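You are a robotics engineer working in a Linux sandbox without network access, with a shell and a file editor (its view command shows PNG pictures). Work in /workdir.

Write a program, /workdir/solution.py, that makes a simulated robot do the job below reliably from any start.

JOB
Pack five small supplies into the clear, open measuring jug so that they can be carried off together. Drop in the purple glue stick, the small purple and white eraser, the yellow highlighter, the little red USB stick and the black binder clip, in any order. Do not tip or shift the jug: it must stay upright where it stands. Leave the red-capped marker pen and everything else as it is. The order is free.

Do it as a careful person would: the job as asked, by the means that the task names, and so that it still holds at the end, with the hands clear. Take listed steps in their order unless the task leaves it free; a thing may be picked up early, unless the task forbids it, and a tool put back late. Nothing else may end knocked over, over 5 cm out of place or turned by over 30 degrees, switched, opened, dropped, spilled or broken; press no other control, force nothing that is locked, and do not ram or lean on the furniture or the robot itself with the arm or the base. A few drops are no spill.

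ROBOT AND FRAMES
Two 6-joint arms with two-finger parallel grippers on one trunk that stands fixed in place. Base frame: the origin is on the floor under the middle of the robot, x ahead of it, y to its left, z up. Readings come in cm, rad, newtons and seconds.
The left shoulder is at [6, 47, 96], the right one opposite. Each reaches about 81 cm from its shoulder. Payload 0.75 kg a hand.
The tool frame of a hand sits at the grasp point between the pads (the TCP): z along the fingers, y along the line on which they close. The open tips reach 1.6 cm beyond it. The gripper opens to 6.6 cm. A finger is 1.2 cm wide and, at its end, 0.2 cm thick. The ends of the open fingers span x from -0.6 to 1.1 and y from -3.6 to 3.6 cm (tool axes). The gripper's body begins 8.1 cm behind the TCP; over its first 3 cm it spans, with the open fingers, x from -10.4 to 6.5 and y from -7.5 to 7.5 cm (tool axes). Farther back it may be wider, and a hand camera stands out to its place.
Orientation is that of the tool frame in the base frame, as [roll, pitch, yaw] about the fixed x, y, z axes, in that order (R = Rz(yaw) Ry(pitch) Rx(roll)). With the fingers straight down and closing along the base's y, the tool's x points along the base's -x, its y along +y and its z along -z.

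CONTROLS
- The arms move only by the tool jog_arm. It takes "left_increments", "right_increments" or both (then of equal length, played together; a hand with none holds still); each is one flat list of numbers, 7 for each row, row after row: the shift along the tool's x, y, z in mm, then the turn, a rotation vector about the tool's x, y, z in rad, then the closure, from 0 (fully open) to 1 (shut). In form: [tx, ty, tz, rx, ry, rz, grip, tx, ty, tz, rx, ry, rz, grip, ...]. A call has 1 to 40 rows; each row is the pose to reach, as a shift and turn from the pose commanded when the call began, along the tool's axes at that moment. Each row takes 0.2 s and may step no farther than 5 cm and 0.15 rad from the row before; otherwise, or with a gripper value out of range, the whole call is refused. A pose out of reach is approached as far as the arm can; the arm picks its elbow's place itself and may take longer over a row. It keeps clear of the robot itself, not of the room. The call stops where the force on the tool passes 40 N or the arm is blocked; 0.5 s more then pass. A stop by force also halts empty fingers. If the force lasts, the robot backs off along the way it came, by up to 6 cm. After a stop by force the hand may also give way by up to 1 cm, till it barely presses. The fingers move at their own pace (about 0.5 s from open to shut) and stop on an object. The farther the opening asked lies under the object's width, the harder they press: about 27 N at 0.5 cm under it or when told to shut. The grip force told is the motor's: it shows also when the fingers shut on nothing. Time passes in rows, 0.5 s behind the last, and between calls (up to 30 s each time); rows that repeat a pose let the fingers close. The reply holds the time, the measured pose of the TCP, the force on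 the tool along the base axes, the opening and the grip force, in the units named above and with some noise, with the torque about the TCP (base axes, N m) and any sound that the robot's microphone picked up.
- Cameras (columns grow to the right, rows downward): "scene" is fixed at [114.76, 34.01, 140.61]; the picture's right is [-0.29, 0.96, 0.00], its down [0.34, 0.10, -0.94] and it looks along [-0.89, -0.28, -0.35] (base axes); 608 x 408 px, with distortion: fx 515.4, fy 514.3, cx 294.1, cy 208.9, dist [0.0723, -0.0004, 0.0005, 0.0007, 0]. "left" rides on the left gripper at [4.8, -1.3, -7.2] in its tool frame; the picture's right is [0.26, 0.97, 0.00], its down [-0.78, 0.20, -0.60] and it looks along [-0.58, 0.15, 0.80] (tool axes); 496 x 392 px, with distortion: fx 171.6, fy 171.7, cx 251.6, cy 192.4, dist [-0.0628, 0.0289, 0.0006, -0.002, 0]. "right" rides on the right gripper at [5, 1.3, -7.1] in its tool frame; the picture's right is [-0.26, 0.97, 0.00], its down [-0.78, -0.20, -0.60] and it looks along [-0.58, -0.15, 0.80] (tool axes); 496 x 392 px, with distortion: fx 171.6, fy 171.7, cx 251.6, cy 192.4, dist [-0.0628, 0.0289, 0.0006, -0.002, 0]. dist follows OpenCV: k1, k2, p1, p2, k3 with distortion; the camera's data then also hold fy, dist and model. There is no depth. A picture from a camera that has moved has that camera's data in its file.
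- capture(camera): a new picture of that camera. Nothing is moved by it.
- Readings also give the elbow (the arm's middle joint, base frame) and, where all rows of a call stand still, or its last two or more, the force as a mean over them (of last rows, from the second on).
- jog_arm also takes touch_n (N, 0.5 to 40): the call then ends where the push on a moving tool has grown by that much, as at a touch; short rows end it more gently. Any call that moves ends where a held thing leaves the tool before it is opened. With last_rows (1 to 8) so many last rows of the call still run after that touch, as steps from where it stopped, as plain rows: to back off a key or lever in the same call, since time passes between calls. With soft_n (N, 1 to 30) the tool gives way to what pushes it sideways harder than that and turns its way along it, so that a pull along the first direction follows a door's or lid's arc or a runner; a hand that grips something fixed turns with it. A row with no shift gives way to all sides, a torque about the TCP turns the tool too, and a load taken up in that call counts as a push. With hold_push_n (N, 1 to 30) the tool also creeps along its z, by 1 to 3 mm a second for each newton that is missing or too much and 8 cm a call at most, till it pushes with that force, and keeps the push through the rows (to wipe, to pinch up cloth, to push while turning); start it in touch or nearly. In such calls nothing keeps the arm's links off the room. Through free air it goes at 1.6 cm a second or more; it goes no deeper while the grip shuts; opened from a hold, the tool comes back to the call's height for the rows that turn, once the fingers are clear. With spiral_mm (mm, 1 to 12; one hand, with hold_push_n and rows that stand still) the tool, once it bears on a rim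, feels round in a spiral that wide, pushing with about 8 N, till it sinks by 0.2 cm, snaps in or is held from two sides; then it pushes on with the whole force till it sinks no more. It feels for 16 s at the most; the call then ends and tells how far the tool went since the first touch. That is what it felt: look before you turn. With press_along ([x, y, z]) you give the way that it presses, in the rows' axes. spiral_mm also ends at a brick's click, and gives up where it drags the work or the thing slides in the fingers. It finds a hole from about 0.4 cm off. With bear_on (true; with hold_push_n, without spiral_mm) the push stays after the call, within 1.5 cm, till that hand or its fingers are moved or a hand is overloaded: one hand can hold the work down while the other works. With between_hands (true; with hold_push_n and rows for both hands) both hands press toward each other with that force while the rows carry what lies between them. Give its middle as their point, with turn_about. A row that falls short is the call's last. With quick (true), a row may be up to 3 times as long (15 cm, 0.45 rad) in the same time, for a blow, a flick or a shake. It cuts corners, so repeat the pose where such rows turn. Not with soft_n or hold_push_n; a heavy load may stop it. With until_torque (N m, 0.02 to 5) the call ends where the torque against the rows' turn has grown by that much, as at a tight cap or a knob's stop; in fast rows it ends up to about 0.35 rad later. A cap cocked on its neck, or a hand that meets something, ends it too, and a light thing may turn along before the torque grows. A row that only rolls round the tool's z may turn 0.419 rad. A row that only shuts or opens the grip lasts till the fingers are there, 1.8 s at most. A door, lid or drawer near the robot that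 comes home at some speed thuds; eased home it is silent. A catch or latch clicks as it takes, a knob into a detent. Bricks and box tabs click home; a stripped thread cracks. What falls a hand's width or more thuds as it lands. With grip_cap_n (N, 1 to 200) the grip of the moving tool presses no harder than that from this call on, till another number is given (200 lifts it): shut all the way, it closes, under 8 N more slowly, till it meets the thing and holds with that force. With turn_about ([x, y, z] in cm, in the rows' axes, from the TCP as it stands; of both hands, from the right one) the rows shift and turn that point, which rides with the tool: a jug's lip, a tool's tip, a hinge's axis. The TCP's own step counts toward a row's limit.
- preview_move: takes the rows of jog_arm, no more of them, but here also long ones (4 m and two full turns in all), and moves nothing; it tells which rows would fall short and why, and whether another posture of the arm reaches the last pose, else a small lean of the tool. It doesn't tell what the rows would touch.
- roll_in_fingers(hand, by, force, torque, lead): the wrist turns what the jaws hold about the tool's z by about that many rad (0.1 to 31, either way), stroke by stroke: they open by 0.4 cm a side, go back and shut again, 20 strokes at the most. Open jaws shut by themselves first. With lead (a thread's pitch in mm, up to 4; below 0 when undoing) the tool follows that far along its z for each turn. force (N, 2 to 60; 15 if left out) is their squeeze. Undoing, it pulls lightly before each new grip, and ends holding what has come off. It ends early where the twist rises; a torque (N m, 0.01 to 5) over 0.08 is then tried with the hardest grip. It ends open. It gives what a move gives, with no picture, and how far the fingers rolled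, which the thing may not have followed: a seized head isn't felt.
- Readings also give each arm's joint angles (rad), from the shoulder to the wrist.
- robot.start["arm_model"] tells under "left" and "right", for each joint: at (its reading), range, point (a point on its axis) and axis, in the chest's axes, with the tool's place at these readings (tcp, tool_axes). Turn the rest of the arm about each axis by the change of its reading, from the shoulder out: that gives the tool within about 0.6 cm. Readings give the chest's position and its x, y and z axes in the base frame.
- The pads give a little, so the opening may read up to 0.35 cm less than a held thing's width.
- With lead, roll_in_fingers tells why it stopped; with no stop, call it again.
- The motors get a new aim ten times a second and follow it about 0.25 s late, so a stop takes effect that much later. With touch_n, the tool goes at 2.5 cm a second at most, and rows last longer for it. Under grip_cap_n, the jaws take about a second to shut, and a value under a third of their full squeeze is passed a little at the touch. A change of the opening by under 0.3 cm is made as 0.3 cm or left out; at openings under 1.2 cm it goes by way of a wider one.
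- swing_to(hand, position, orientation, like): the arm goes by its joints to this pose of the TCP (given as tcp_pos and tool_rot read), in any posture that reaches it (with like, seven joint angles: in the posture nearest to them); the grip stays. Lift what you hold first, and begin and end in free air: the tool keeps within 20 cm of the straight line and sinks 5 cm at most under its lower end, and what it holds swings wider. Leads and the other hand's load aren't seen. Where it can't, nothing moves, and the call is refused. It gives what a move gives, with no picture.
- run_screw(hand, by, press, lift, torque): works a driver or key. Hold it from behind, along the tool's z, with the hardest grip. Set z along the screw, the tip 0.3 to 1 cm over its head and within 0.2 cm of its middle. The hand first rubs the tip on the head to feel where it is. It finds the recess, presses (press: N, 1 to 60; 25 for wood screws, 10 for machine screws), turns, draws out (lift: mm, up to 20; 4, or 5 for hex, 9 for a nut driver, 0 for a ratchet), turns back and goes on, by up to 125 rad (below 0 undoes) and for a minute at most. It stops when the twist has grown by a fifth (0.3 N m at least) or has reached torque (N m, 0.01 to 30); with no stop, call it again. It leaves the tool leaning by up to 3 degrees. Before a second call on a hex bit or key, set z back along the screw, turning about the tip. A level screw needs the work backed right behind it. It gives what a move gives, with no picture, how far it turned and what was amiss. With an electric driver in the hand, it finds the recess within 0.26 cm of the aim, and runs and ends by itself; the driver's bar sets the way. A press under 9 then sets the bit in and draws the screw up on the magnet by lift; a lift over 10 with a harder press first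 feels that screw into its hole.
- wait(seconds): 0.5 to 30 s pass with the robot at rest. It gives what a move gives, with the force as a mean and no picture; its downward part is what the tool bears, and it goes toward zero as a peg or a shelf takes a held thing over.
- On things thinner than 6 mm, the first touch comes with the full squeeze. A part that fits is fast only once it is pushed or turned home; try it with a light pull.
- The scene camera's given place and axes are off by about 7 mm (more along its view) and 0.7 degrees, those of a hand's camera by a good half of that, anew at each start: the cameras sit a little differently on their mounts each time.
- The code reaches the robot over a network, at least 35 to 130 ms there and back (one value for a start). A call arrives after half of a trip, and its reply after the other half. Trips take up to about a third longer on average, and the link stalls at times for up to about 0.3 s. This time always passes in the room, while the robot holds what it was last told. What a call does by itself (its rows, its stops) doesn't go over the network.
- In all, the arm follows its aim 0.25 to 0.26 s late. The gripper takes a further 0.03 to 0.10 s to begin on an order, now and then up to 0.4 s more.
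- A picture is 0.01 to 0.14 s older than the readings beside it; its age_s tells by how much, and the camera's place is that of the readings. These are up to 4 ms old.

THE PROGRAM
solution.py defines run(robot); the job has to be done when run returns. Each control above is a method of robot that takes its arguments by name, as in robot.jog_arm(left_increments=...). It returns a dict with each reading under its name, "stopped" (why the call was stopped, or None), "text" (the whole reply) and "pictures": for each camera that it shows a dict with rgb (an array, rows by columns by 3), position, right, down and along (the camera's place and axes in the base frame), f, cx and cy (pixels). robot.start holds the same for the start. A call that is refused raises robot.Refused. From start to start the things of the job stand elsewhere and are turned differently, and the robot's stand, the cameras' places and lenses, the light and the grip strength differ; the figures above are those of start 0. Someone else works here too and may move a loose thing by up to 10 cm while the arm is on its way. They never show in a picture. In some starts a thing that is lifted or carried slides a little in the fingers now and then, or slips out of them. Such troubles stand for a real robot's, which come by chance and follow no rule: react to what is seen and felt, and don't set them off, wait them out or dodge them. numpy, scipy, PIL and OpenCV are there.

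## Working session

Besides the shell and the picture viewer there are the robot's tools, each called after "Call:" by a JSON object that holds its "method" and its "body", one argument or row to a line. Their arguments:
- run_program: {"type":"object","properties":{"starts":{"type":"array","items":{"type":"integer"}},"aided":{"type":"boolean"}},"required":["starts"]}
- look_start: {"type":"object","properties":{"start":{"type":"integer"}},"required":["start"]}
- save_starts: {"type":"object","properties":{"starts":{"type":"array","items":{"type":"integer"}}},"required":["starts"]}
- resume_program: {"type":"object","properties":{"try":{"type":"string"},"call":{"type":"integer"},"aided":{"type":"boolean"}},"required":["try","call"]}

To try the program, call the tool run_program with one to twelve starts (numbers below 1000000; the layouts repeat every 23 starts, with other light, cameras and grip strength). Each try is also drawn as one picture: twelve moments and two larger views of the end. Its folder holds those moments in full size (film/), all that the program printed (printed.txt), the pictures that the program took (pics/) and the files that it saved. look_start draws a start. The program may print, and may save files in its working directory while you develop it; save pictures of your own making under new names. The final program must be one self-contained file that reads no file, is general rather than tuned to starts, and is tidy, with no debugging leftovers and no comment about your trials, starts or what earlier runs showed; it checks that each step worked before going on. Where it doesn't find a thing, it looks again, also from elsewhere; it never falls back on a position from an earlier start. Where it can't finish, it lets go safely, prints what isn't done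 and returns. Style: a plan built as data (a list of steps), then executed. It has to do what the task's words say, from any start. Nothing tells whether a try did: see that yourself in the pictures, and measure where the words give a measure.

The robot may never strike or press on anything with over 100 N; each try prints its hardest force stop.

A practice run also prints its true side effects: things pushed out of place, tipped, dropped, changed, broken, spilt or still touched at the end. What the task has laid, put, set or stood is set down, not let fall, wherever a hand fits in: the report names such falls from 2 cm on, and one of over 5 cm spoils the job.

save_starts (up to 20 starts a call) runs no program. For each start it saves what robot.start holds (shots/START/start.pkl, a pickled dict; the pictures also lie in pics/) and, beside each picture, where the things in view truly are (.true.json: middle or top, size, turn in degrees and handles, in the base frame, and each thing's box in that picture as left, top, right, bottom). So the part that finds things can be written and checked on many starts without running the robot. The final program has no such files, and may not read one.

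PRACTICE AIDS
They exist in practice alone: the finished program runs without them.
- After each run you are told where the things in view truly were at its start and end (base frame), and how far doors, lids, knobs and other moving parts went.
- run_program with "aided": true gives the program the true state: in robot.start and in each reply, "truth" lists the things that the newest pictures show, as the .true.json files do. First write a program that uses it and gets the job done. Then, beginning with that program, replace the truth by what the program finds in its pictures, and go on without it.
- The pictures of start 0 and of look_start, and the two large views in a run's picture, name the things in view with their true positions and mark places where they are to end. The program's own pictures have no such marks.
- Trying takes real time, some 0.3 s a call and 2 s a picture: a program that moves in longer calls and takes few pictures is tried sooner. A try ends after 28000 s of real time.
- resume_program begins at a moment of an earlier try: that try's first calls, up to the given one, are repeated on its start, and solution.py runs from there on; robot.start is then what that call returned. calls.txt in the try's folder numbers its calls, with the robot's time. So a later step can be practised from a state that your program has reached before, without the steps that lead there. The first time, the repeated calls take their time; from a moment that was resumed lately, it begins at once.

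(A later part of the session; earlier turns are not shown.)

```bash
cd /workdir/dev && cat src/d_job.py
```

```text
# ---------------------------------------------------------------- the steps of the job

# Where the left hand first looks around from: x, y, z, yaw and lean. The right hand mirrors it.
LOOKOUTS = [(31, 38, 112, 0.0, 0.05), (39, 44, 112, -0.3, 0.15), (33, 20, 112, -0.45, 0.1),
            (41, 30, 113, -1.57, 0.0), (40, 15, 112, -1.2, 0.2)]
LOOKOUT_CHANGES = [(0, 0, 0, 0, 0), (-4, -6, 1, 0.25, 0.1), (-2, 7, -2, -0.25, 0.1)]
REST = (28, 42, 114, 0.0, 0.0)
FAIR_SIGHT, GOOD_SIGHT, CLEAR_SIGHT = 0.17, 0.27, 0.35
# The upward force (N) that is more than the friction of a sinking arm.
TOUCH = 10.0


class Job:
    """The steps of the job. Each raises Setback unless it finds that it has worked."""

    def __init__(self, robot):
        self.arms = {side: Arm(robot, side) for side in SIDES}
        self.world = World()
        self.arm = None
        self.target = None
        self.tries = Counter()
        self.grasp = None
        self.failed_grasps = []
        self.last_seen = {}
        self.survey = []
        self.jug_views = {side: [] for side in SIDES}
        self.jug_places = {}
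        self.lookout_changes = {side: itertools.cycle(LOOKOUT_CHANGES) for side in SIDES}
        self.sweep_shifts = itertools.cycle([0.0, 7.0, -7.0])
        self.surveyed = False
        self.inspected = []

    # Moving and looking.

    def travel(self, arm, goal, tolerance=1.5):
        """Take the arm to the goal, once the other one is out of the way."""
        if self.arm is not arm:
            self.rest()
            self.arm, self.world.jug = arm, self.jug_places.get(arm.side, self.world.jug)
        if self.world.jug is None:
            arm.move(arm.within_reach(paced([arm.pose, goal], 2.0)), tolerance=3.0)
        else:
            arm.move(plan_route(self.world, arm, goal), tolerance=tolerance)

    def retreat(self):
        arm = self.arm
        if self.world.room(arm.pose, arm.shape) < TRAVEL_ROOM or arm.pose[2] < TABLE_Z + 12:
            arm.move(plan_retreat(self.world, arm), step=1.5, tolerance=1.0)
        self.world.caution = CAUTIONS[0]

    def rest(self):
        if self.arm:
            self.travel(self.arm, self.arm.station(*REST), tolerance=3.0)
            self.arm = None

    def notice(self, views, least_quality=GOOD_SIGHT, packed_too=False):
        """Take note of the things that show well enough on the table. Returns all that may be showing."""
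        world = self.world
        forms = [form for form in FORMS if packed_too or form.name not in world.packed]
        seen = [one for view in views for one in sightings(view, forms, world.bench, world.jug)]
        found = identify(seen, world.things, world.packed)
        for name, (thing, quality) in found.items():
            needed = CLEAR_SIGHT if name in world.things or name in world.packed else least_quality
            if quality > (FAIR_SIGHT if in_place(thing, world.things) else needed):
                world.things[name] = thing
        world.packed = [name for name in world.packed if name not in world.things]
        return found

    def forget(self, name):
        if name in self.world.things:
            self.last_seen[name] = self.world.things.pop(name).xy

    def sweep(self, near=None):
        """Views of the whole work strip, one by one, from other places each time and starting near a place."""
        shift = next(self.sweep_shifts)
        places = combinations((-36, -20, -6, 6, 20, 36), (7, 20))[:, ::-1] + [self.world.bench[0], shift]
        if near is not None:
            places = [near] + sorted(places, key=lambda xy: (xy[1] * near[1] < 0, np.linalg.norm(xy - near)))
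        for xy in places:
            arm = self.arms["left" if xy[1] > 0 else "right"]
            for pose in viewpoints(self.world, arm, xy, 0.0, 0.0)[:1]:
                self.travel(arm, pose, tolerance=3.0)
                if arm.opening < OPEN_WIDTH:
                    arm.set_opening(OPEN_WIDTH)
                yield arm.look()

    # Getting to know the bench.

    def look_around(self, side):
        arm, change = self.arms[side], np.array(next(self.lookout_changes[side]))
        snapshots = [arm.snapshot()]
        for lookout in LOOKOUTS:
            self.travel(arm, arm.station(*(lookout + change)))
            snapshots.append(arm.snapshot())
        self.survey += arm.calibrate(snapshots)

    def locate_bench(self):
        bench = self.world.bench = find_bench(self.survey)
        if bench is None:
            raise Setback("the edges of the bench are not to be seen")
        place, evidence = find_jug(self.survey, bench, np.array([bench[0] + 13.5, 0]), (10.5, 25))
        if np.sum(evidence > 0.35) < 2:
            raise Setback("the jug is not to be seen")
        self.world.jug = place
        self.world.handles = find_handle(self.survey, place)

    def locate_jug(self, side, beyond=4.0):
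        """Measure the jug's place with the camera of a hand that is to reach into it. Returns the view."""
        arm, world, views = self.arms[side], self.world, []
        poses = viewpoints(world, arm, world.jug, 0.42, beyond)[:1] + viewpoints(world, arm, world.jug, 0.3, -5)[1:]
        for pose in poses:
            self.travel(arm, pose)
            views.append(arm.look())
            _, there = find_jug(views, world.bench, world.jug, (1.5, 1.5))
            other, elsewhere = find_jug(views, world.bench, np.array([world.bench[0] + 13.5, world.jug[1]]), (10.5, 16))
            log("jug", _, there, other, elsewhere)
            if len(views) > 1 and elsewhere.mean() > max(0.5, there.mean() + 0.25):
                world.jug, self.jug_views, self.jug_places = other, {side: [] for side in SIDES}, {}
            elif there[-1] < max(0.25, elsewhere[-1] - 0.15):
                continue
            self.jug_views[side].append(views[-1])
            world.jug, _ = find_jug(self.jug_views[side][-6:], world.bench, world.jug, (2.0, 2.0))
            self.jug_places[side] = world.jug
            log("  fused", world.jug)
            return views[-1]
        self.jug_places = {}
        raise Setback("the jug is not to be seen")

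    def locate_things(self):
        views = self.survey + self.jug_views["left"] + self.jug_views["right"]
        self.world.handles = find_handle(views, self.world.jug)
        self.notice(views)
        self.surveyed = True
        log("bench", self.world.bench, "handles", np.degrees(self.world.handles), list(self.world.things))

    # Packing one thing.

    def find(self, name):
        things, views = self.world.things, []
        for view in self.sweep(self.last_seen.get(name)) if name not in things else ():
            views.append(view)
            self.notice(views[-2:])
            if name in things:
                return
        self.notice(views, FAIR_SIGHT)
        if name not in things:
            raise Setback(f"the {name} is not to be seen on the table")

    def aim(self, name, from_close):
        """Look at the thing from where the hand is, and bring the grasp into line with it."""
        before, pose = self.grasp.thing, self.grasp.pose
        view = self.arm.look()
        now, quality = self.notice([view]).get(name, (None, 0.0))
        if quality <= FAIR_SIGHT:
            if from_close and shows_at(view, before, self.world.bench):
                return
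            raise Setback(f"the {name} does not show well where it was")
        if apart(now, before) > (0.9 if from_close else 2.0):
            raise Setback(f"the {name} is not where it was")
        turned = 0.0 if now.form.shape == "upright" else wrap(now.yaw - before.yaw, np.pi)
        log("  aim", now.xy, now.xy - before.xy, np.degrees(wrap(now.yaw - before.yaw)))
        if now.form != before.form or abs(turned) > 0.3:
            raise Setback(f"the {name} lies otherwise than it did")
        rotation = turn(turned * UP)
        position = on_table(now.xy) + rotation @ (pose[:3] - on_table(before.xy))
        self.grasp = self.grasp._replace(thing=now, pose=np.append(position, rotation @ pose[3:] + turned * UP))
        if grasp_room(self.world, self.grasp) < 0:
            raise Setback(f"the hand has no room at the {name}")

    def choose(self, name, planner):
        """Each time that a thing proves hard to get at, the hand may go nearer to the obstacles."""
        self.target = name
        for side in SIDES:
            if side not in self.jug_places:
                self.locate_jug(side)
        cautions = CAUTIONS[:self.tries[name]]
        for caution in cautions:
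            self.world.caution = caution
            self.grasp = planner(self.world, self.arms.values(), self.world.things[name], self.failed_grasps)
            if self.grasp:
                log(name, self.grasp.arm.side, self.grasp.pose[:3], np.degrees(self.grasp.pose[3:]), self.grasp.opening, tuple(caution))
                self.world.caution = cautions[-1]
                return
        raise Setback(f"no hand can get at the {name}")

    def choose_grasp(self, name):
        self.tries[name] += 1
        self.choose(name, plan_grasp)

    def hover(self, name):
        self.travel(self.grasp.arm, approach(self.grasp, [HOVER])[0], tolerance=0.8)
        self.arm.set_opening(self.grasp.opening)
        self.aim(name, from_close=False)

    def close_in(self, name):
        self.arm.move(approach(self.grasp, np.linspace(HOVER - 1, 5.5, 6)), step=1.5, tolerance=0.5)
        self.aim(name, from_close=True)

    def go_down(self):
        """Go the last bit of the way to the grasp; at a thing that lies, until the tips barely touch down."""
        arm, thing, pose, _, _ = self.grasp
        if thing.form.shape == "upright":
            arm.move(approach(self.grasp, [4.5]), step=1.0, tolerance=0.3)
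            arm.move(approach(self.grasp, [3, 1.5, 0]), step=0.7, tolerance=0.3)
            return
        arm.move(approach(self.grasp, [4, 2.6]), step=0.8, tolerance=0.25)
        touching = shifted(pose, -0.9 * TOUCH / arm.stiffness * UP)
        for _ in range(3):
            arm.follow([drawn_back(pose, min(arm.pose[2] - pose[2], 0.3)), touching], step=0.4)
            log("  touch", arm.pose[2] - pose[2], arm.reading[arm.side + "_ft_force"], bool(arm.reading["stopped"]))
            if arm.reading["stopped"] or arm.push > TOUCH or arm.pose[2] < pose[2] + 0.1:
                break
        arm.follow(shifted(arm.pose, max(arm.push, 0) / arm.stiffness * UP))
        if arm.pose[2] > pose[2] + 0.9:
            raise Setback("the fingers met something on their way down")

    def grip(self, name):
        arm = self.arm
        self.go_down()
        arm.set_opening(0.0)
        log("  grip", arm.pose[:3] - self.grasp.pose[:3], np.degrees(arm.pose[3:] - self.grasp.pose[3:]), arm.width, arm.push)
        if not any(abs(arm.width + 0.1 - form.width) < 0.55 for form in FORMS if form.name == name):
            raise Setback(f"the fingers did not get the {name}")
        arm.load = load_of(self.grasp.thing, arm.pose)
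        self.forget(name)

    def check_hold(self, name):
        if not self.arm.holding:
            raise Setback(f"the {name} has slipped from the fingers")

    def lift(self, name):
        self.retreat()
        self.check_hold(name)

    def carry(self, name):
        self.locate_jug(self.arm.side)
        self.check_hold(name)

    def drop(self, name):
        arm = self.arm
        pose, _ = plan_drop(self.world, arm, arm.load, arm.width)
        if pose is None:
            raise Setback(f"the {name} does not go into the jug as it is held")
        rise = TABLE_Z + JUG_HEIGHT + 3.5 - carried(pose, arm.shape)[:, 2].min()
        path = arm.within_reach(np.linspace(shifted(pose, rise * UP), pose, 8))
        self.travel(arm, path[0], tolerance=0.6)
        arm.move(path[1:3], step=1.0, tolerance=0.4)
        arm.move(path[3:], step=1.0, tolerance=0.5)
        log("  drop", pose[:3], np.degrees(pose[3:]), arm.pose[:3] - pose[:3], arm.width, "mid", carried(arm.pose, arm.load).mean(axis=0) - on_table(self.world.jug))
        self.check_hold(name)
        arm.set_opening(arm.width + 1.4)
        arm.load, self.grasp = NO_LOAD, None
        self.world.packed.append(name)
        arm.move(path[-2::-1], step=1.0, tolerance=1.0)

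    def confirm(self, name):
        """The thing must show in the jug or, if it is hidden in there, nowhere on the table."""
        views = [self.locate_jug(self.arm.side)]
        if not shows_in_jug(views[0], name, self.world.bench, self.world.jug):
            views.extend(self.sweep())
        self.notice(views, packed_too=True)
        if name not in self.world.packed:
            raise Setback(f"the {name} has landed beside the jug")

    def inspect(self):
        """Look the table over; what shows there does not count as packed."""
        self.notice(list(self.sweep()), packed_too=True)
        self.inspected = list(self.world.packed)

    # Freeing a thing that lies where no hand can take it.

    def choose_drag(self, name):
        self.choose(name, plan_drag)

    def drag(self, name):
        self.go_down()
        self.arm.wipe(self.grasp.drag)
        self.back_off()
        self.find(name)
        if np.linalg.norm(self.world.things[name].xy - self.last_seen[name]) < DRAG_LENGTH / 3:
            raise Setback(f"the {name} has not come along with the fingers")

    # After a setback.

    def note_loss(self):
        """If the load has slipped out, note where: it fell into the jug, or is to be looked for."""
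        arm = self.arm
        if arm and len(arm.load) and not arm.holding:
            place = carried(arm.pose, arm.load).mean(axis=0)[:2]
            self.last_seen[self.target], arm.load = place, NO_LOAD
            if np.linalg.norm(place - self.world.jug) < jug_radius(JUG_HEIGHT) + 2:
                self.world.packed.append(self.target)

    def put_back(self):
        """Set a thing that is still held down where it was taken."""
        arm, grasp = self.arm, self.grasp
        if arm and len(arm.load):
            if np.linalg.norm((arm.pose - grasp.pose)[:3]) > 4:
                self.retreat()
                self.travel(arm, approach(grasp, [HOVER])[0], tolerance=0.8)
                arm.move(approach(grasp, np.linspace(HOVER - 1, 5.5, 6)), step=1.5)
            self.go_down()
            arm.load = NO_LOAD

    def put_down(self):
        """Lower a thing that is still held straight down, as far as there is room."""
        arm = self.arm
        if arm and len(arm.load):
            path = shifted(np.tile(arm.pose, (80, 1)), -0.5 * np.arange(80)[:, None] * UP)
            arm.follow(path[np.argmin(self.world.room(path, arm.shape) > 0)], step=0.8)
            arm.load = NO_LOAD

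    def back_off(self):
        """Open the fingers, get the hand into free air, and trust no more where the thing was."""
        arm, grasp = self.arm, self.grasp
        if grasp:
            self.failed_grasps.append(grasp)
            grasp.arm.set_opening(grasp.opening)
            self.grasp = None
        self.forget(self.target)
        if arm and self.surveyed:
            self.retreat()


# ---------------------------------------------------------------- the plan

FLAT_SUPPLIES = ["eraser", "USB stick", "binder clip"]
SUPPLIES = ["highlighter", "glue stick", *FLAT_SUPPLIES]
ROUNDS = 4
ATTEMPTS = 4

Step = namedtuple("Step", "action arguments", defaults=[()])
# Steps that belong together, and the test that tells whether they have done their work.
Stage = namedtuple("Stage", "steps done")

SURVEY = [
    *(Step(Job.look_around, (side,)) for side in SIDES),
    Step(Job.locate_bench),
    *(Step(Job.locate_jug, (side, beyond)) for side in SIDES for beyond in (-8, 2)),
    Step(Job.locate_things),
]
PACKING = [Job.find, Job.choose_grasp, Job.hover, Job.close_in, Job.grip, Job.lift, Job.carry, Job.drop, Job.confirm]
FREEING = [Job.find, Job.choose_drag, Job.hover, Job.close_in, Job.drag]
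RECOVERIES = [[Step(Job.note_loss), Step(unload), Step(Job.back_off)]
              for unload in (Job.put_back, Job.put_back, Job.put_down, Job.put_down)]
PARKINGS = [[Step(Job.rest)], [Step(Job.back_off), Step(Job.rest)]]


def packing_stage(name):
    return Stage([Step(action, (name,)) for action in PACKING], lambda job: name in job.world.packed)


def freeing_stage(name):
    """It is needed only for a thing that has defied a whole round of attempts."""
    return Stage([Step(action, (name,)) for action in FREEING],
                 lambda job: name in job.world.packed or job.tries[name] < ATTEMPTS)


def build_plan():
    """Survey the bench, then free, pack and inspect in rounds, of which the later ones take up what is left."""
    survey = Stage(SURVEY, lambda job: job.surveyed)
    inspection = Stage([Step(Job.inspect)], lambda job: job.inspected == job.world.packed)
    return [survey] + ROUNDS * [*map(freeing_stage, FLAT_SUPPLIES), *map(packing_stage, SUPPLIES), inspection]


def run(robot):
    job = Job(robot)

    def execute(steps):
        for step in steps:
            try:
                step.action(job, *step.arguments)
            except (Setback, robot.Refused, ValueError) as setback:
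                print(f"{step.action.__name__}: {setback}")
                return False
        return True

    def work_on(stage):
        """Try a stage until it is done, recovering in between. Returns whether the job can go on."""
        for _ in range(ATTEMPTS):
            if stage.done(job) or execute(stage.steps):
                break
            if not any(execute(recovery) for recovery in RECOVERIES):
                return False
        return job.surveyed

    for stage in build_plan():
        if not work_on(stage):
            break
    if not any(execute(parking) for parking in PARKINGS):
        print("Not done: one hand is not back at its resting place.")
    missing = [name for name in SUPPLIES if name not in job.world.packed]
    print("Not done: still to pack: " + ", ".join(missing) if missing else "All five supplies are in the jug.")
```

```bash
cd /workdir/dev && cat src/b1_bench.py src/b2_jug.py src/b3_things.py
```

```text
# ---------------------------------------------------------------- finding the bench

def find_bench(views):
    """The near left corner of the table top: its edges are bright inside and dark outside."""
    corner = []
    for axis, inward, low, high in ((0, 1, 15.0, 45.0), (1, -1, 35.0, 85.0)):
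        places, weights = [], []
        for view in views:
            ends = view.on_level(view.straight_edges())
            run, middle = np.abs(ends[:, 1] - ends[:, 0]), ends.mean(axis=1)
            step = inward * np.eye(3)[axis]
            inside, outside = ([sample(view.grey, view.project(middle + side * depth * step), np.nan)
                                for depth in (1, 3, 6)] for side in (1, -1))
            distance = np.linalg.norm(middle - view.position, axis=1)
            keep = ((run[:, axis] < 0.06 * run[:, 1 - axis]) & (middle[:, axis] > low) & (middle[:, axis] < high)
                    & (np.min(inside, axis=0) > 1.1 * np.max(outside, axis=0)) & (distance < 65))
            if corner:
                keep &= np.abs(ends[..., 0].min(axis=1) - corner[0] - 9) < 13
            places.extend(middle[keep, axis])
            weights.extend((run[:, 1 - axis] / distance ** 2)[keep])
        if not places:
            return None
        places, weights = np.array(places), np.array(weights)
        agree = np.abs(places - places[:, None]) < 1.0
        corner.append(np.average(places, weights=weights * agree[(agree @ weights).argmax()]))
    return np.array(corner)


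# ---------------------------------------------------------------- finding the jug

JUG_FLOOR, JUG_HEIGHT = 0.7, 14.5
# The water in the jug stands between these heights: it rises as things go in.
WATER_LEVELS = (4.6, 5.3)
HANDLE_RADIUS = 9.35


def jug_radius(height):
    return 4.6 + 0.088 * height


def shading(view):
    """The log of the red light, which the jug dims most; nan where the gripper hides it."""
    image = np.log(cv2.GaussianBlur(view.rgb[..., 0].astype(np.float32), (0, 0), 1.0) + 8)
    return np.where(grown(view.free == 0, 2), np.nan, image)


def brightening(view, image, points, outward, faint=0.03):
    """From -1 to 1, how clearly an edge that is brighter outward runs through each point."""
    pixels = view.project(points)
    normal = 1.5 * unit(view.project(points + 0.2 * outward) - pixels)
    across, along = (sample(image, pixels + step, np.nan) - sample(image, pixels - step, np.nan)
                     for step in (normal, normal[..., ::-1] * [1, -1]))
    return np.nan_to_num(across * np.abs(across) / (across ** 2 + 3 * along ** 2 + faint ** 2))


def jug_evidence(view, bench, places):
    """For each place, how well the foot, the flanks and the water line of a jug there show against the table."""
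    feet = np.column_stack([places, np.full(len(places), TABLE_Z)])
    x, y, z = (view.position - feet).T
    image = shading(view)

    def shown(angles, heights):
        outward = heading(np.arctan2(y, x)[:, None] + angles)
        points = feet[:, None] + heights * UP + jug_radius(heights) * outward
        against_table = view.on_level(view.project(points + 0.3 * outward))[..., 0] > bench[0]
        edges = brightening(view, image, points, outward) * against_table
        return edges.mean(axis=1) / (0.35 + 0.65 * against_table.mean(axis=1))

    tangent = np.arccos(np.minimum(jug_radius(z) / np.maximum(np.hypot(x, y), 0.1), 1))[:, None]
    ring = np.linspace(-np.pi, np.pi, 24, endpoint=False)
    sides, heights = combinations((-1, 1), np.linspace(0.7, 10, 9)).T
    foot, flanks = shown(ring[np.abs(ring) < 1.4], 0.0), shown(sides * tangent, heights[:, None])
    water = np.max([shown(ring, level) for level in WATER_LEVELS], axis=0)
    return 0.25 * foot + 0.35 * flanks + 0.4 * water


def find_jug(views, bench, middle, spread):
    """The place of the jug's axis within spread of the middle, and the evidence of each view for it."""
    for span, step in ((spread, 0.5), ((0.6, 0.6), 0.1)):
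        places = middle + combinations(*(np.arange(-half, half + 0.01, step) for half in span))
        evidence = np.array([jug_evidence(view, bench, places) for view in views])
        best = np.sum(np.maximum(evidence, 0) ** 2, axis=0).argmax()
        middle = places[best]
    return middle, evidence[:, best]


def find_handle(views, jug):
    """Each direction in which the jug's handle may stand: an upright strip, darker than its sides."""
    angles = np.radians(np.arange(0.0, 360, 6))
    bar = on_table(jug) + HANDLE_RADIUS * heading(angles)[:, None] + np.linspace(3, 10, 15)[:, None] * UP
    shifts = np.linspace(-0.6, 0.6, 9)[:, None, None, None]
    votes = {view.camera: np.zeros(len(angles)) for view in views}
    for view in views:
        across, image = unit(np.cross(bar - view.position, UP)), shading(view)
        sides = [np.max([brightening(view, image, bar + (shifts + side * half) * across, side * across).mean(axis=-1)
                         for half in (0.6, 0.8, 1.0)], axis=0) for side in (-1, 1)]
        off_flank = np.abs(np.abs(dot(across[:, 0], heading(angles))) * HANDLE_RADIUS - jug_radius(3)) > 1.1
        votes[view.camera] += off_flank * np.clip(np.min(sides, axis=0).max(axis=0), 0, 0.45) ** 2
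    total = np.sum(np.sqrt(list(votes.values())), axis=0)
    return angles[total >= 0.87 * total.max()]


def jug_outline(view, jug, height=JUG_HEIGHT, margin=0.0):
    rings = [np.column_stack([jug + (jug_radius(z) + margin) * COMPASS, np.full(len(COMPASS), TABLE_Z + z)])
             for z in (0, height)]
    return view.outline(np.vstack(rings))


# ---------------------------------------------------------------- finding the small things

# One way in which a thing can rest, and how likely that is. Length, width and height are those of its
# coloured part, and the plain tail goes on from one end of the length. Band and grips are distances along
# the length from the middle of the coloured part: to a thin band of the same colour on the tail, and to where
# the fingers may close across the width, with their tips no higher over the table than the ledge.
Form = namedtuple("Form", "name colour shape length width height tail band grips ledge odds")
FORMS = [
    Form("glue stick", "purple", "upright", 2.4, 2.4, 3.6, 6.1, None, [0.0], 7.0, 1.0),
    Form("glue stick", "purple", "round", 3.7, 2.4, 2.4, 6.1, 6.2, [3.0, 1.0, 5.0, -0.6, 6.6], 1.7, 0.8),
    Form("eraser", "purple", "block", 3.6, 2.2, 1.2, 2.5, None, [0.8, -0.6, 2.4], 0.95, 1.0),
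    Form("eraser", "purple", "block", 3.6, 1.2, 2.2, 2.5, None, [0.8, -0.6, 2.4], 1.5, 0.7),
    Form("highlighter", "yellow", "round", 11.2, 1.6, 1.6, 0.9, None, [0.4, -1.8, 2.6, -4.0, 4.8], 1.25, 1.0),
    Form("USB stick", "red", "round", 4.4, 1.9, 0.9, 1.4, None, [0.3, -1.0, 1.2], 0.75, 1.0),
    Form("USB stick", "red", "round", 4.4, 0.9, 1.9, 1.4, None, [0.3, -1.0, 1.2], 1.2, 0.7),
    Form("marker pen", "red", "round", 4.3, 1.8, 1.8, 9.0, 11.0, [], 0.0, 1.0),
    Form("binder clip", "black", "round", 2.0, 3.2, 1.7, 3.3, None, [-0.3], 0.95, 1.0),
    Form("binder clip", "black", "block", 1.6, 1.4, 3.2, 3.5, None, [-0.3], 1.5, 0.6),
]
# A thing on the table: the place of its coloured part, and the direction of its tail.
Thing = namedtuple("Thing", "form xy yaw")
# A patch read as a thing: how well it shows, how it counts against other readings, and how it counts for the place.
Sighting = namedtuple("Sighting", "thing patch quality vote weight")
COLOUR_LIMITS = {"purple": 0.14, "yellow": 0.14, "red": 0.25, "black": 0.42}
JUG_COLOUR_LIMITS = {"purple": 0.09, "yellow": 0.09, "red": 0.15, "black": 0.58}
# How wide a pale line or a gleam may be that runs through a patch, in steps of 0.3 cm.
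COLOUR_GAPS = {"purple": 1, "yellow": 2, "red": 1, "black": 0}


def colour_level(form):
    return form.height / 2 + (form.tail if form.shape == "upright" else 0.0)


def from_thing(thing, points):
    return on_table(thing.xy) + points @ turn(thing.yaw * UP).T


def coloured_part(form):
    """Points that span the coloured part, in the thing's own axes."""
    if form.shape == "block":
        points = combinations((-1, 1), (-1, 1), (-1, 1))
    else:
        points = np.array([[end, a, b] for end in (-1, 1) for a, b in COMPASS[::2]])
        points = np.roll(points, 2 if form.shape == "upright" else int(form.width > form.length), axis=1)
    return points * [form.length / 2, form.width / 2, form.height / 2] + colour_level(form) * UP


def showing_part(thing, eye):
    """The points of the coloured part, but for those that a solid tail hides from the eye."""
    form, points = thing.form, coloured_part(thing.form)
    if form.shape == "upright" or form.colour == "black" or form.tail < 2:
        return points
    ahead = points + 0.05 * unit((eye - on_table(thing.xy)) @ turn(thing.yaw * UP) - points)
    section = (ahead[:, 1:] - [0, form.height / 2]) / [form.width / 2, form.height / 2]
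    return points[(points[:, 0] < 0) | (np.linalg.norm(section, 2 if form.shape == "round" else np.inf, axis=1) > 1)]


def whole_box(form):
    """Two opposite corners of the whole thing, in its own axes."""
    low = np.array([-form.length / 2, -form.width / 2, 0.0])
    high = np.array([form.length / 2, form.width / 2, form.height])
    high[2 if form.shape == "upright" else 0] += form.tail
    return low, high


def box_of(thing):
    return from_thing(thing, box_edges(*whole_box(thing.form)))


def colour_strength(view, colour, bench):
    """How strongly each pixel has the colour, with the table top taken as white."""
    rgb = cv2.GaussianBlur(view.rgb.astype(np.float32), (0, 0), 0.8)
    table = on_table(bench) + combinations(np.arange(1, 26), np.arange(-110, 0, 2), [0])
    pixels = view.project(table[view.sees(table)]).astype(int)
    white = np.median(rgb[pixels[:, 1], pixels[:, 0]] if len(pixels) > 10 else rgb[view.free > 0], axis=0) + 1
    red, green, blue = np.moveaxis(rgb / white, -1, 0)
    value = np.max([red, green, blue], axis=0)
    if colour == "black":
        size = int(9 * view.focal[0] / max(view.position[2] - TABLE_Z, 8)) | 1
        around = cv2.morphologyEx(value.astype(np.float32), cv2.MORPH_CLOSE, np.ones((size, size)))
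        return (around - value - np.maximum(blue - green, 0)) / (around + 0.02) * view.free
    excess = {"red": red - np.maximum(green, blue) - np.abs(green - blue),
              "yellow": np.minimum(red, green) - blue,
              "purple": np.minimum(2 * (red - green), blue - green)}[colour]
    return excess / (value + 0.12) * view.free


def blobs(mask):
    """The connected parts of a mask that are more than specks, the largest first."""
    _, labels, stats, _ = cv2.connectedComponentsWithStats(mask.astype(np.uint8))
    areas = stats[1:, cv2.CC_STAT_AREA]
    return [labels == k + 1 for k in np.argsort(-areas) if areas[k] >= 20]


def patches(view, strength, colour):
    """For each patch of the colour, its rim pixels; a black one is also cut darker, to part it from shadows."""
    grain = max(1, round(0.15 * view.focal[0] / max(view.position[2] - TABLE_Z, 8)))

    def solid(mask):
        return grown(~grown(~mask, grain), grain) if colour == "black" else mask

    coloured = solid(strength > COLOUR_LIMITS[colour])
    for blob in blobs(grown(coloured, COLOUR_GAPS[colour] * grain)):
        patch = blob & coloured
        share = patch * strength / np.percentile(strength[patch], 80)
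        cuts = [share > 0.5]
        if colour == "black":
            cuts += [cut for level in (0.7, 0.85) for cut in blobs(solid(share > level))[:1]]
        yield [cv2.convexHull(cv2.findNonZero(cut.astype(np.uint8)))[:, 0].astype(float)
               for cut in cuts if cut.sum() >= max(20, 0.4 * patch.sum())]


def fit_form(view, rim, guess, firmness):
    """Lay a thing's outline onto a patch, keeping to its yaw so firmly. Returns the thing and how well it fits."""
    spans = rim @ COMPASS.T
    seen = spans.max(axis=0) + 0.6
    at_border = sample(grown(view.free == 0, 2).astype(np.uint8), rim, 1.0) > 0.5
    hidden = at_border[spans.argmax(axis=0)]
    form, start, anchor = guess.form, np.append(guess.xy, guess.yaw), np.array([0.1, 0.1, firmness])
    points, middle = showing_part(guess, view.position), on_table(guess.xy, colour_level(form))
    ball = view.project(middle + 0.5 * np.eye(3)) - view.project(middle - 0.5 * np.eye(3))
    scale = np.linalg.norm(ball @ COMPASS.T, axis=0)

    def misses(place):
        miss = (view.project(from_thing(Thing(form, place[:2], place[2]), points)) @ COMPASS.T).max(axis=0) - seen
        return np.append(np.where(hidden, np.minimum(miss, 0), miss) / scale, anchor * (place - start))

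    best = least_squares(misses, start, method="lm", max_nfev=60)
    misfit = np.sqrt(np.sum(best.fun[:-3] ** 2) / max(np.sum(~hidden), 1))
    return Thing(form, best.x[:2], best.x[2]), (1 - hidden.mean()) ** 2 / (1 + (misfit / 0.28) ** 2) ** 2


def clarity(value, half):
    """From 0 to 1, how clearly a value is more than the one that counts as half."""
    return value ** 3 / (value ** 3 + half ** 3)


def flanks(view, image, thing, near, far):
    """How clearly two edges run side by side from near to far along a thing's axis; nan if hidden."""
    stations = np.linspace(near, far, 9)
    middle = from_thing(thing, combinations(stations, [0], [thing.form.height / 2]))
    across = heading(thing.yaw + np.pi / 2)
    middle = middle[view.sees(middle + 1.5 * across) & view.sees(middle - 1.5 * across)]
    if len(middle) < 4:
        return np.nan
    halves = np.arange(min(0.4, thing.form.width / 4), thing.form.width / 2 + 0.7, 0.1)[:, None, None]
    return min(np.abs(brightening(view, image, middle + side * halves * across, across, 0.07).mean(axis=1)).max()
               for side in (-1, 1))


def tail_match(view, image, strength, thing):
    """Up to 1, how clearly the tail shows where it should with nothing more at either end; up to 2 by its band."""
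    form = thing.form
    end, tail = form.length / 2, form.tail
    if form.shape == "upright" or tail < 1:
        return 0.7
    if form.band:
        points = from_thing(thing, combinations(form.band + np.linspace(-1.2, 1.8, 16), (-0.5, 0, 0.5), [form.height]))
        if view.sees(points).all():
            profile = sample(strength, view.project(points - 0.4 * UP)).reshape(-1, 3).max(axis=1)
            peak = profile.max() - max(profile[:4].min(), profile[-4:].min(), -0.05)
            return 0.1 + 1.9 * clarity(max(peak, 0), 0.7 * COLOUR_LIMITS[form.colour])
    strips = [(end + 0.3 * tail, end + min(0.9 * tail, 6)), (end + tail + 1.0, end + tail + 3.2), (-end - 1, -end - 3)]
    shown = clarity(np.array([flanks(view, image, thing, *strip) for strip in strips]), 0.4)
    on_tail, beyond, before = np.nan_to_num(shown, nan=0.35)
    return (0.15 + 0.85 * on_tail) * (1 - 0.9 * beyond) * (1 - 0.9 * before)


def find_wire(view, image, rim, form):
    """From 0 to 1, how clearly a clip's wire handles and nothing else stand out from a patch, and their direction."""
    middle = view.on_level(np.array(cv2.minAreaRect(rim.astype(np.float32))[0]), colour_level(form))
    yaws = np.radians(np.arange(0.0, 360, 4))
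    across = heading(yaws + np.pi / 2) if form.width > form.height else UP
    stations, legs = np.linspace(1.9, 3.9, 9)[:, None, None], np.array([-0.5, 0.5])[:, None, None, None]
    pixels = view.project(middle + stations * heading(yaws) + legs * across)
    body = grown(fill_hull(np.zeros_like(view.free), rim), 2)
    image = np.where(body, np.nan, image)
    normal = 1.5 * unit(pixels[:, -1:] - pixels[:, :1])[..., ::-1] * [1, -1]
    levels = np.array([sample(image, pixels + step * normal, np.nan) for step in np.arange(-2, 2.1, 0.5)])
    ridge = np.abs(2 * levels[2:-2] - levels[4:] - levels[:-4]).max(axis=0)
    shown = np.nansum(ridge / (ridge + 0.15), axis=(0, 1)) / np.maximum(np.isfinite(ridge).sum(axis=(0, 1)), 8)
    near = np.abs(wrap(yaws - yaws[shown.argmax()])) < 0.8
    yaw = np.angle(np.maximum(shown - 0.8 * shown.max(), 0)[near] @ np.exp(1j * yaws[near]))
    return 0.02 + clarity(shown.max() - np.percentile(shown[~near], 85), 0.2), yaw


def read_patch(view, image, strength, rim, form, bench):
    """The sighting of a form in a patch, or None if the patch is far off, off the bench or of no such size."""
    flat = view.on_level(rim, colour_level(form))
    depth, across = (flat.mean(axis=0)[:2] - bench) * [1, -1]
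    distance = np.linalg.norm(flat.mean(axis=0) - view.position)
    on_bench = across > 0 and (0 if form.colour == "black" else -4) < depth < BENCH_DEPTH
    if distance > 48 or not on_bench or not 1.2 < np.hypot(*np.ptp(flat[:, :2], axis=0)) < 20:
        return None
    xy, (a, b), angle = cv2.minAreaRect(flat[:, :2].astype(np.float32))
    if form.colour == "black":
        tail, yaw = find_wire(view, image, rim, form)
        thing, fit = fit_form(view, rim, Thing(form, xy, yaw), 6.0)
    else:
        ways = [fit_form(view, rim, Thing(form, xy, np.radians(angle + 90 * (b > a) + way)), 0.1) for way in (0, 180)]
        ways = [(thing, fit, tail_match(view, image, strength, thing)) for thing, fit in ways]
        thing, fit, tail = max(ways, key=lambda way: way[1] * way[2])
    fit *= form.odds
    quality = fit * np.interp(tail, [0, 1], [0.15 if form.colour == "black" else 0.5, 1])
    return Sighting(thing, None, quality, fit * tail, fit * tail / distance ** 2)


def sightings(view, forms, bench, jug):
    """Every way to read a patch of the picture as one of the forms, on the table outside the jug."""
    behind_jug, image = jug_outline(view, jug).astype(np.uint8), shading(view)
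    for colour in sorted({form.colour for form in forms}):
        strength = colour_strength(view, colour, bench)
        for number, rims in enumerate(patches(view, strength, colour)):
            rims = [rim for rim in rims if sample(behind_jug, rim).mean() < 0.6]
            for form in (form for form in forms if form.colour == colour):
                readings = [read_patch(view, image, strength, rim, form, bench) for rim in rims]
                best = max(filter(None, readings), key=lambda one: one.quality, default=None)
                if best and best.quality > 0.05:
                    yield best._replace(patch=(view, colour, number))


def apart(thing, other):
    return np.linalg.norm(thing.xy - other.xy)


def in_place(thing, known):
    return thing.form.name in known and apart(known[thing.form.name], thing) < 2.5


def shows_at(view, thing, bench):
    """Whether the thing's colour fills much of its outline, as far as that is in sight."""
    outline = view.outline(from_thing(thing, coloured_part(thing.form))) & (view.free > 0)
    coloured = colour_strength(view, thing.form.colour, bench) > COLOUR_LIMITS[thing.form.colour]
    return np.sum(coloured & outline) >= 0.4 * outline.sum()


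def shows_in_jug(view, name, bench, jug):
    colour = next(form.colour for form in FORMS if form.name == name)
    coloured = colour_strength(view, colour, bench) > JUG_COLOUR_LIMITS[colour]
    log("  in jug", name, np.sum(coloured & jug_outline(view, jug, JUG_HEIGHT - 3)))
    return np.sum(coloured & jug_outline(view, jug, JUG_HEIGHT - 3)) > 15


def merged(members):
    """The mean of some sightings of one thing, and their best quality."""
    weights = np.array([one.weight for one in members])
    ways = np.exp(1j * np.array([one.thing.yaw for one in members]))
    axis = np.sqrt(weights @ ways ** 2)
    yaw = np.angle(axis if (weights @ ways / axis).real > 0 else -axis)
    xy = np.average([one.thing.xy for one in members], axis=0, weights=weights)
    return Thing(members[0].thing.form, xy, yaw), max(one.quality for one in members)


def identify(seen, known, packed):
    """The things that together explain the sightings best, each with its quality."""
    def support(members):
        thing, name = members[0].thing, members[0].thing.form.name
        odds = 0.3 if name in packed else 1.0
        if name in known:
            odds = np.interp(apart(known[name], thing), [2, 3, 12, 20], [2.5, 0.5, 0.5, 0.15])
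        return odds * sum(one.vote for one in members)

    def group(one, among):
        return [other for other in among if other.thing.form == one.thing.form and apart(other.thing, one.thing) < 2]

    def share_out(names):
        """Each name in turn takes the best group of the sightings that are left; a patch or a place counts once."""
        groups, left = {}, seen
        for name in names:
            groups[name] = max((group(one, left) for one in left if one.thing.form.name == name),
                               key=support, default=[])
            left = [one for one in left if not any(one.patch == taken.patch or apart(one.thing, taken.thing) < 1.2
                                                   for taken in groups[name])]
        return {name: members for name, members in groups.items() if members}

    found = {}
    for colour in COLOUR_LIMITS:
        ways = map(share_out, itertools.permutations(sorted({form.name for form in FORMS if form.colour == colour})))
        best = max(ways, key=lambda groups: sum(np.log1p(8 * support(members)) for members in groups.values()))
        found.update((name, merged(members)) for name, members in best.items())
    return found
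```

```bash
cd /workdir/dev && cat build.py ed.py recorder.py && ls /workdir /workdir/runs 2>/dev/null | tail -60; diff -r /tmp/src_022 src | head -300
```

```text
import glob,sys,re
s=''.join(open(f).read() for f in sorted(glob.glob('/workdir/dev/src/*.py')))
if 'final' in sys.argv: s=re.sub(r'^ *log\(.*\n','',s,flags=re.M)
else: s+=open('/workdir/dev/recorder.py').read()
for f in sys.argv[1:]:
    if f.endswith('.py'): s+=open(f).read()
compile(s,'solution.py','exec'); open('/workdir/solution.py','w').write(s); print(len(s.split('\n')),'lines')
def sub(p,*pairs):
    p='/workdir/dev/'+p; s=open(p).read()
    for a,b in zip(pairs[::2],pairs[1::2]):
        assert s.count(a)==1,(s.count(a),a)
        s=s.replace(a,b)
    open(p,'w').write(s)
def between(p,a,b,new):
    p='/workdir/dev/'+p; s=open(p).read(); i=s.index(a); j=s.index(b,i) if b else len(s)
    open(p,'w').write(s[:i]+new+s[j:])


# dev only
import pickle as _pk, time as _tm, traceback as _tb
np.set_printoptions(precision=2, suppress=True, linewidth=200)
_LOG = []; _T = {}
_N = [0, 0.0]
_print = print
def log(*a):
    _LOG.append('%3d %5.1f ' % tuple(_N) + ' '.join('%.2f' % x if isinstance(x, float) else str(x) for x in a))
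def print(*a):
    log('PRINT', *a)
    if a[0].startswith(('All', 'Not')): _print(*a)
_identify = identify
def identify(*a):
    f = _identify(*a)
    log('    saw', ' '.join('%s%d(%.1f,%.1f)%.2f' % (n[:3], FORMS.index(t.form), *t.xy, q) for n, (t, q) in f.items()))
    return f
class _Rec:
    def __init__(s, r): s.r = r; s.start = r.start; s.Refused = r.Refused; s.calls = [('start', {}, r.start)]
    def __getattr__(s, n):
        def f(**k):
            try: o = getattr(s.r, n)(**k)
            except s.Refused as e:
                s.calls.append((n, k, str(e))); raise
            s.calls.append((n, k, o)); _N[0] = len(s.calls) - 1; _N[1] = o.get('time_s', _N[1])
            if o.get('stopped') and 'touch_n' not in k: log('STOP', o['stopped'])
            ex = [l for l in o.get('text', '').split('\n') if l and not l.startswith(('left', 'right', 'time', 'chest', 'stop'))]
            if ex and n != 'capture': log('TEXT', ex)
            for t in o.get('truth', []):
                if t['name'] not in ('glue stick','measuring jug','eraser','highlighter','usb stick','binder clip','marker pen'): continue
                p = np.array([*t['centre'], t.get('yaw', 0) / 10, t.get('tilt', 0) / 10]); m = t['name']
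                if m not in _T or np.abs(p - _T[m]).max() > 0.09:
                    if 'pen ' not in m and 'blank' not in m: log('      truth', m, p * [1, 1, 1, 10, 10])
                    _T[m] = p
            return o
        return f
_run = run
def run(robot):
    r = _Rec(robot); t = _tm.process_time()
    try: _run(r)
    except Exception: _print(_tb.format_exc()[-700:]); log(_tb.format_exc())
    finally:
        _print('setbacks', sum('PRINT' in l for l in _LOG) - 1, 'cpu %.0f' % (_tm.process_time() - t))
        open('log.txt', 'w').write('\n'.join(_LOG) + '\n'); _pk.dump(r.calls, open('log.pkl', 'wb'))
019_start43
019_start44
019_start45
020_start125
020_start126
020_start39
020_start58
020_start59
020_start60
020_start61
020_start62
020_start64
020_start66
020_start67
020_start85
021_start126
021_start16
021_start58
021_start81
022_start2311
022_start2312
022_start2313
022_start2314
022_start2315
022_start2316
022_start2317
022_start2318
022_start2319
022_start2320
022_start2321
022_start2322
023_start4600
023_start4601
023_start4602
023_start4603
023_start4604
023_start4605
023_start4606
023_start4607
023_start4608
023_start4609
023_start4610
024_start4607
025_start4607
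026_start4607
027_start4607
028_start4607
029_start4607
030_start0
031_start10
031_start13
031_start3
031_start7
032_start1
032_start10
032_start13
032_start18
032_start4
032_start7
033_start13
diff -r /tmp/src_022/a_base.py src/a_base.py
8a9
> from operator import itemgetter
390c391
<     def jog(self, increments):
---
>     def jog(self, increments, **manner):
392c393
<         self.reading = self.robot.jog_arm(**{self.side + "_increments": rows.ravel().tolist()})
---
>         self.reading = self.robot.jog_arm(**{self.side + "_increments": rows.ravel().tolist()}, **manner)
419a421,427
> 
>     def wipe(self, shift):
>         """Shift the hand slowly while it presses lightly on what is under the fingertips."""
>         rotation = self.read()[1]
>         rows = np.outer(np.maximum(np.linspace(-0.2, 1, 18), 0), np.append(10 * shift @ rotation, np.zeros(3)))
>         if self.jog(rows, hold_push_n=4, press_along=(-UP @ rotation).tolist()):
>             raise Setback(self.reading["stopped"])
diff -r /tmp/src_022/b2_jug.py src/b2_jug.py
3c3
< JUG_HEIGHT = 14.5
---
> JUG_FLOOR, JUG_HEIGHT = 0.7, 14.5
diff -r /tmp/src_022/b3_things.py src/b3_things.py
13c13
<     Form("highlighter", "yellow", "round", 11.2, 1.6, 1.6, 0.9, None, [0.4, -1.8, 2.6], 1.25, 1.0),
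---
>     Form("highlighter", "yellow", "round", 11.2, 1.6, 1.6, 0.9, None, [0.4, -1.8, 2.6, -4.0, 4.8], 1.25, 1.0),
63a64,67
> 
> 
> def box_of(thing):
>     return from_thing(thing, box_edges(*whole_box(thing.form)))
diff -r /tmp/src_022/c_plan.py src/c_plan.py
22a23,24
> WAY_IN = np.linspace(0, HOVER, 9)
> DRAG_LENGTH = 7.0
24c26,27
< Grasp = namedtuple("Grasp", "arm thing pose opening")
---
> # A way to take hold of a thing. With a drag, the fingers stay shut and slide the thing by that shift.
> Grasp = namedtuple("Grasp", "arm thing pose opening drag", defaults=[None])
51,52c54,57
<         """At each pose, how far the points of the shape keep from all obstacles and their margins."""
<         points = carried(poses, shape)
---
>         return self.clearance(carried(poses, shape), ignore)
> 
>     def clearance(self, points, ignore=()):
>         """How far a set of points, or each of many sets, keeps from all obstacles and their margins."""
55c60,61
<         least = np.hypot(off_wall + 0.1, np.maximum(height - JUG_HEIGHT, 0)).min(axis=-1) - self.caution.margin
---
>         off_jug = np.where(height < JUG_FLOOR, off_wall, np.hypot(off_wall + 0.1, np.maximum(height - JUG_HEIGHT, 0)))
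>         least = off_jug.min(axis=-1) - self.caution.margin
91c97
<     return min(options, key=lambda option: option[0])[1]
---
>     return min(options, key=itemgetter(0))[1]
95c101
<     """The safest way into free air: straight up, up and away from the table's edge, or back along the fingers."""
---
>     """The safest way into free air: up, up and off the table's edge or the jug, or back along the fingers."""
99a106
>     outward = shifted(upward, np.outer(np.minimum(distances / 2, 3), np.append(unit(arm.pose[:2] - world.jug), 0)))
101c108
<     for path in (arm.within_reach(upward), arm.within_reach(inward), arm.within_reach(poses, distances)):
---
>     for path in (*map(arm.within_reach, (upward, inward, outward)), arm.within_reach(poses, distances)):
107c114
<     return min(options, key=lambda option: option[0])[1]
---
>     return min(options, key=itemgetter(0))[1]
142,143c149,150
<     box = from_thing(thing, box_edges(*whole_box(thing.form)))
<     load = ((box - pivot) @ turn(unit(axis) * np.arcsin(np.linalg.norm(axis))).T + pivot - pose[:3]) @ rotation
---
>     swing = turn(unit(axis) * np.arcsin(np.linalg.norm(axis)))
>     load = ((box_of(thing) - pivot) @ swing.T + pivot - pose[:3]) @ rotation
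147c154
< def approach(grasp, distances):
---
> def approach(grasp, distances=WAY_IN):
150a158,168
> def grasp_room(world, grasp):
>     """The room of the hand on its way in, and that of the thing as the closing fingers swing it round."""
>     _, thing, pose, opening, drag = grasp
>     ignore = ("table", thing.form.name)
>     way_in = world.room(approach(grasp), gripper_points(opening), ignore).min()
>     if drag is not None:
>         return way_in
>     lacking_anyway = max(0.2 - world.clearance(box_of(thing), ignore), 0)
>     return min(way_in, world.room(pose, load_of(thing, pose), ignore) + lacking_anyway)
> 
> 
171c189
<             + 0.6 * np.abs(grip - form.grips[0]) / (form.length + form.tail) + 0.1 * wrist_roll
---
>             + 4 * ((grip - form.grips[0]) / (form.length + form.tail)) ** 2 + 0.1 * wrist_roll
177,178c195,196
< def plan_grasp(world, arms, thing, failed):
<     """The easiest grasp that has room and from which the thing can go into the jug, unlike those that failed."""
---
> def ranked(options, failed):
>     """Grasps with their costs, the easiest first; one costs more for each failed one that it is like."""
183,185c201,207
<     options = [(cost + 1.5 * repeats(grasp), grasp) for arm in arms for cost, grasp in possible_grasps(arm, thing)]
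<     best, least, give_up, ignore = None, np.inf, np.inf, ("table", thing.form.name)
<     for cost, grasp in sorted(options, key=lambda option: option[0]):
---
>     return sorted(((cost + 1.5 * repeats(grasp), grasp) for cost, grasp in options), key=itemgetter(0))
> 
> 
> def plan_grasp(world, arms, thing, failed):
>     """The easiest grasp that has room and from which the thing can go into the jug."""
>     best, least, give_up = None, np.inf, np.inf
>     for cost, grasp in ranked((option for arm in arms for option in possible_grasps(arm, thing)), failed):
188,189c210
<         shape = gripper_points(grasp.opening)
<         room = world.room(grasp.pose, shape, ignore)
---
>         room = world.room(grasp.pose, gripper_points(grasp.opening), ("table", thing.form.name))
192,194c213,214
<         path = approach(grasp, np.linspace(0, HOVER, 9))
<         room = world.room(path, shape, ignore).min()
<         if room < 0.1 or grasp.arm.slack(path)[1].min() < -0.5:
---
>         room = grasp_room(world, grasp)
>         if room < 0.1 or grasp.arm.slack(approach(grasp))[1].min() < -0.5:
200a221,256
> 
> 
> def open_ways(world, thing):
>     """The shifts along the table by which a thing gets more room and meets nothing, the best first."""
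>     shifts = np.linspace(0, DRAG_LENGTH, 8)[:, None] * heading(np.radians(np.arange(0.0, 360, 20)))[:, None]
>     room = world.clearance(box_of(thing) + shifts[:, :, None], ("table", thing.form.name))
>     ease = room - 2 * world.edge_lack(on_table(thing.xy) + shifts)
>     gain = (ease[:, -1] - ease[:, 0]) * (room.min(axis=1) > np.minimum(room[:, 0], 0) - 0.1)
>     return [shifts[k, -1] for k in np.argsort(-gain) if gain[k] > 1]
> 
> 
> def possible_presses(world, arm, thing):
>     """The ways to set the shut fingertips on a lying thing that have reach and room, each with how awkward it is."""
>     form, shape = thing.form, gripper_points(0)
>     *angles, grip = combinations(range(0, 360, 20), range(20, 51, 10), range(0, 360, 30), form.grips).T
>     way, lean, yaw = np.radians(angles)
>     spots = from_thing(thing, np.outer(grip, [1, 0, 0]) + (form.height + 0.2) * UP)
>     poses = np.column_stack([spots, lean * np.cos(way), lean * np.sin(way), yaw])
>     poses = arm.unwound(shifted(poses, -orientation(poses) @ TIP))
>     cost = lean + 0.3 * np.abs(grip - form.grips[0]) + 0.3 * np.abs(poses[:, 5] - arm.bearing(poses))
>     tips_lowest = carried(poses, shape)[..., 2].min(axis=1) > spots[:, 2] - 0.6
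>     usable = tips_lowest & (arm.slack(poses)[1] > 0)
>     rooms = world.room(poses[usable], shape, ("table", form.name)) if usable.any() else []
>     return [(awkwardness + 1.5 * max(1.5 - room, 0) ** 2, Grasp(arm, thing, pose, 0))
>             for awkwardness, pose, room in zip(cost[usable], poses[usable], rooms) if room > 0.1]
> 
> 
> def plan_drag(world, arms, thing, failed):
>     """How to slide a cramped thing into the open: where the shut fingertips press on it, and their shift."""
>     options = ranked((option for arm in arms for option in possible_presses(world, arm, thing)), failed)
>     for shift, (_, press) in itertools.product(open_ways(world, thing), options[:30]):
>         path = np.vstack([approach(press), np.linspace(press.pose, shifted(press.pose, shift), 5)])
>         room = world.room(path, gripper_points(0), ("table", thing.form.name))
>         if room.min() > 0.1 and press.arm.slack(path)[1].min() > -0.5:
>             return press._replace(drag=shift)
>     return None
diff -r /tmp/src_022/d_job.py src/d_job.py
115c115
<             other, elsewhere = find_jug(views, world.bench, np.array([world.bench[0] + 13.5, world.jug[1]]), (10.5, 12))
---
>             other, elsewhere = find_jug(views, world.bench, np.array([world.bench[0] + 13.5, world.jug[1]]), (10.5, 16))
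125a126
>         self.jug_places = {}
150c151
<         _, before, pose, opening = self.grasp
---
>         before, pose = self.grasp.thing, self.grasp.pose
166,167c167
<         path = approach(self.grasp, np.linspace(0, HOVER, 9))
<         if self.world.room(path, gripper_points(opening), ("table", name)).min() < 0:
---
>         if grasp_room(self.world, self.grasp) < 0:
170c170
<     def choose_grasp(self, name):
---
>     def choose(self, name, planner):
173,174c173,177
<         self.tries[name] += 1
<         for caution in CAUTIONS[:self.tries[name]]:
---
>         for side in SIDES:
>             if side not in self.jug_places:
>                 self.locate_jug(side)
>         cautions = CAUTIONS[:self.tries[name]]
>         for caution in cautions:
176c179
<             self.grasp = plan_grasp(self.world, self.arms.values(), self.world.things[name], self.failed_grasps)
---
>             self.grasp = planner(self.world, self.arms.values(), self.world.things[name], self.failed_grasps)
178a182
>                 self.world.caution = cautions[-1]
181a186,189
>     def choose_grasp(self, name):
>         self.tries[name] += 1
>         self.choose(name, plan_grasp)
> 
192,193c200,201
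<         """Go the last bit of the way to the grasp; beside a thing that lies, until the tips barely touch the table."""
<         arm, thing, pose, _ = self.grasp
---
>         """Go the last bit of the way to the grasp; at a thing that lies, until the tips barely touch down."""
>         arm, thing, pose, _, _ = self.grasp
207c215
<             raise Setback("the fingers met something above the table")
---
>             raise Setback("the fingers met something on their way down")
261a270,282
>     # Freeing a thing that lies where no hand can take it.
> 
>     def choose_drag(self, name):
>         self.choose(name, plan_drag)
> 
>     def drag(self, name):
>         self.go_down()
>         self.arm.wipe(self.grasp.drag)
>         self.back_off()
>         self.find(name)
>         if np.linalg.norm(self.world.things[name].xy - self.last_seen[name]) < DRAG_LENGTH / 3:
>             raise Setback(f"the {name} has not come along with the fingers")
> 
306,307c327,329
< SUPPLIES = ["highlighter", "glue stick", "eraser", "USB stick", "binder clip"]
< ROUNDS = 3
---
> FLAT_SUPPLIES = ["eraser", "USB stick", "binder clip"]
> SUPPLIES = ["highlighter", "glue stick", *FLAT_SUPPLIES]
> ROUNDS = 4
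320a343
> FREEING = [Job.find, Job.choose_drag, Job.hover, Job.close_in, Job.drag]
329a353,358
> def freeing_stage(name):
>     """It is needed only for a thing that has defied a whole round of attempts."""
>     return Stage([Step(action, (name,)) for action in FREEING],
>                  lambda job: name in job.world.packed or job.tries[name] < ATTEMPTS)
> 
> 
331c360
<     """Survey the bench, then pack and inspect in rounds, of which the later ones take up what is left."""
---
>     """Survey the bench, then free, pack and inspect in rounds, of which the later ones take up what is left."""
334c363
<     return [survey, *[*map(packing_stage, SUPPLIES), inspection] * ROUNDS]
---
>     return [survey] + ROUNDS * [*map(freeing_stage, FLAT_SUPPLIES), *map(packing_stage, SUPPLIES), inspection]
```

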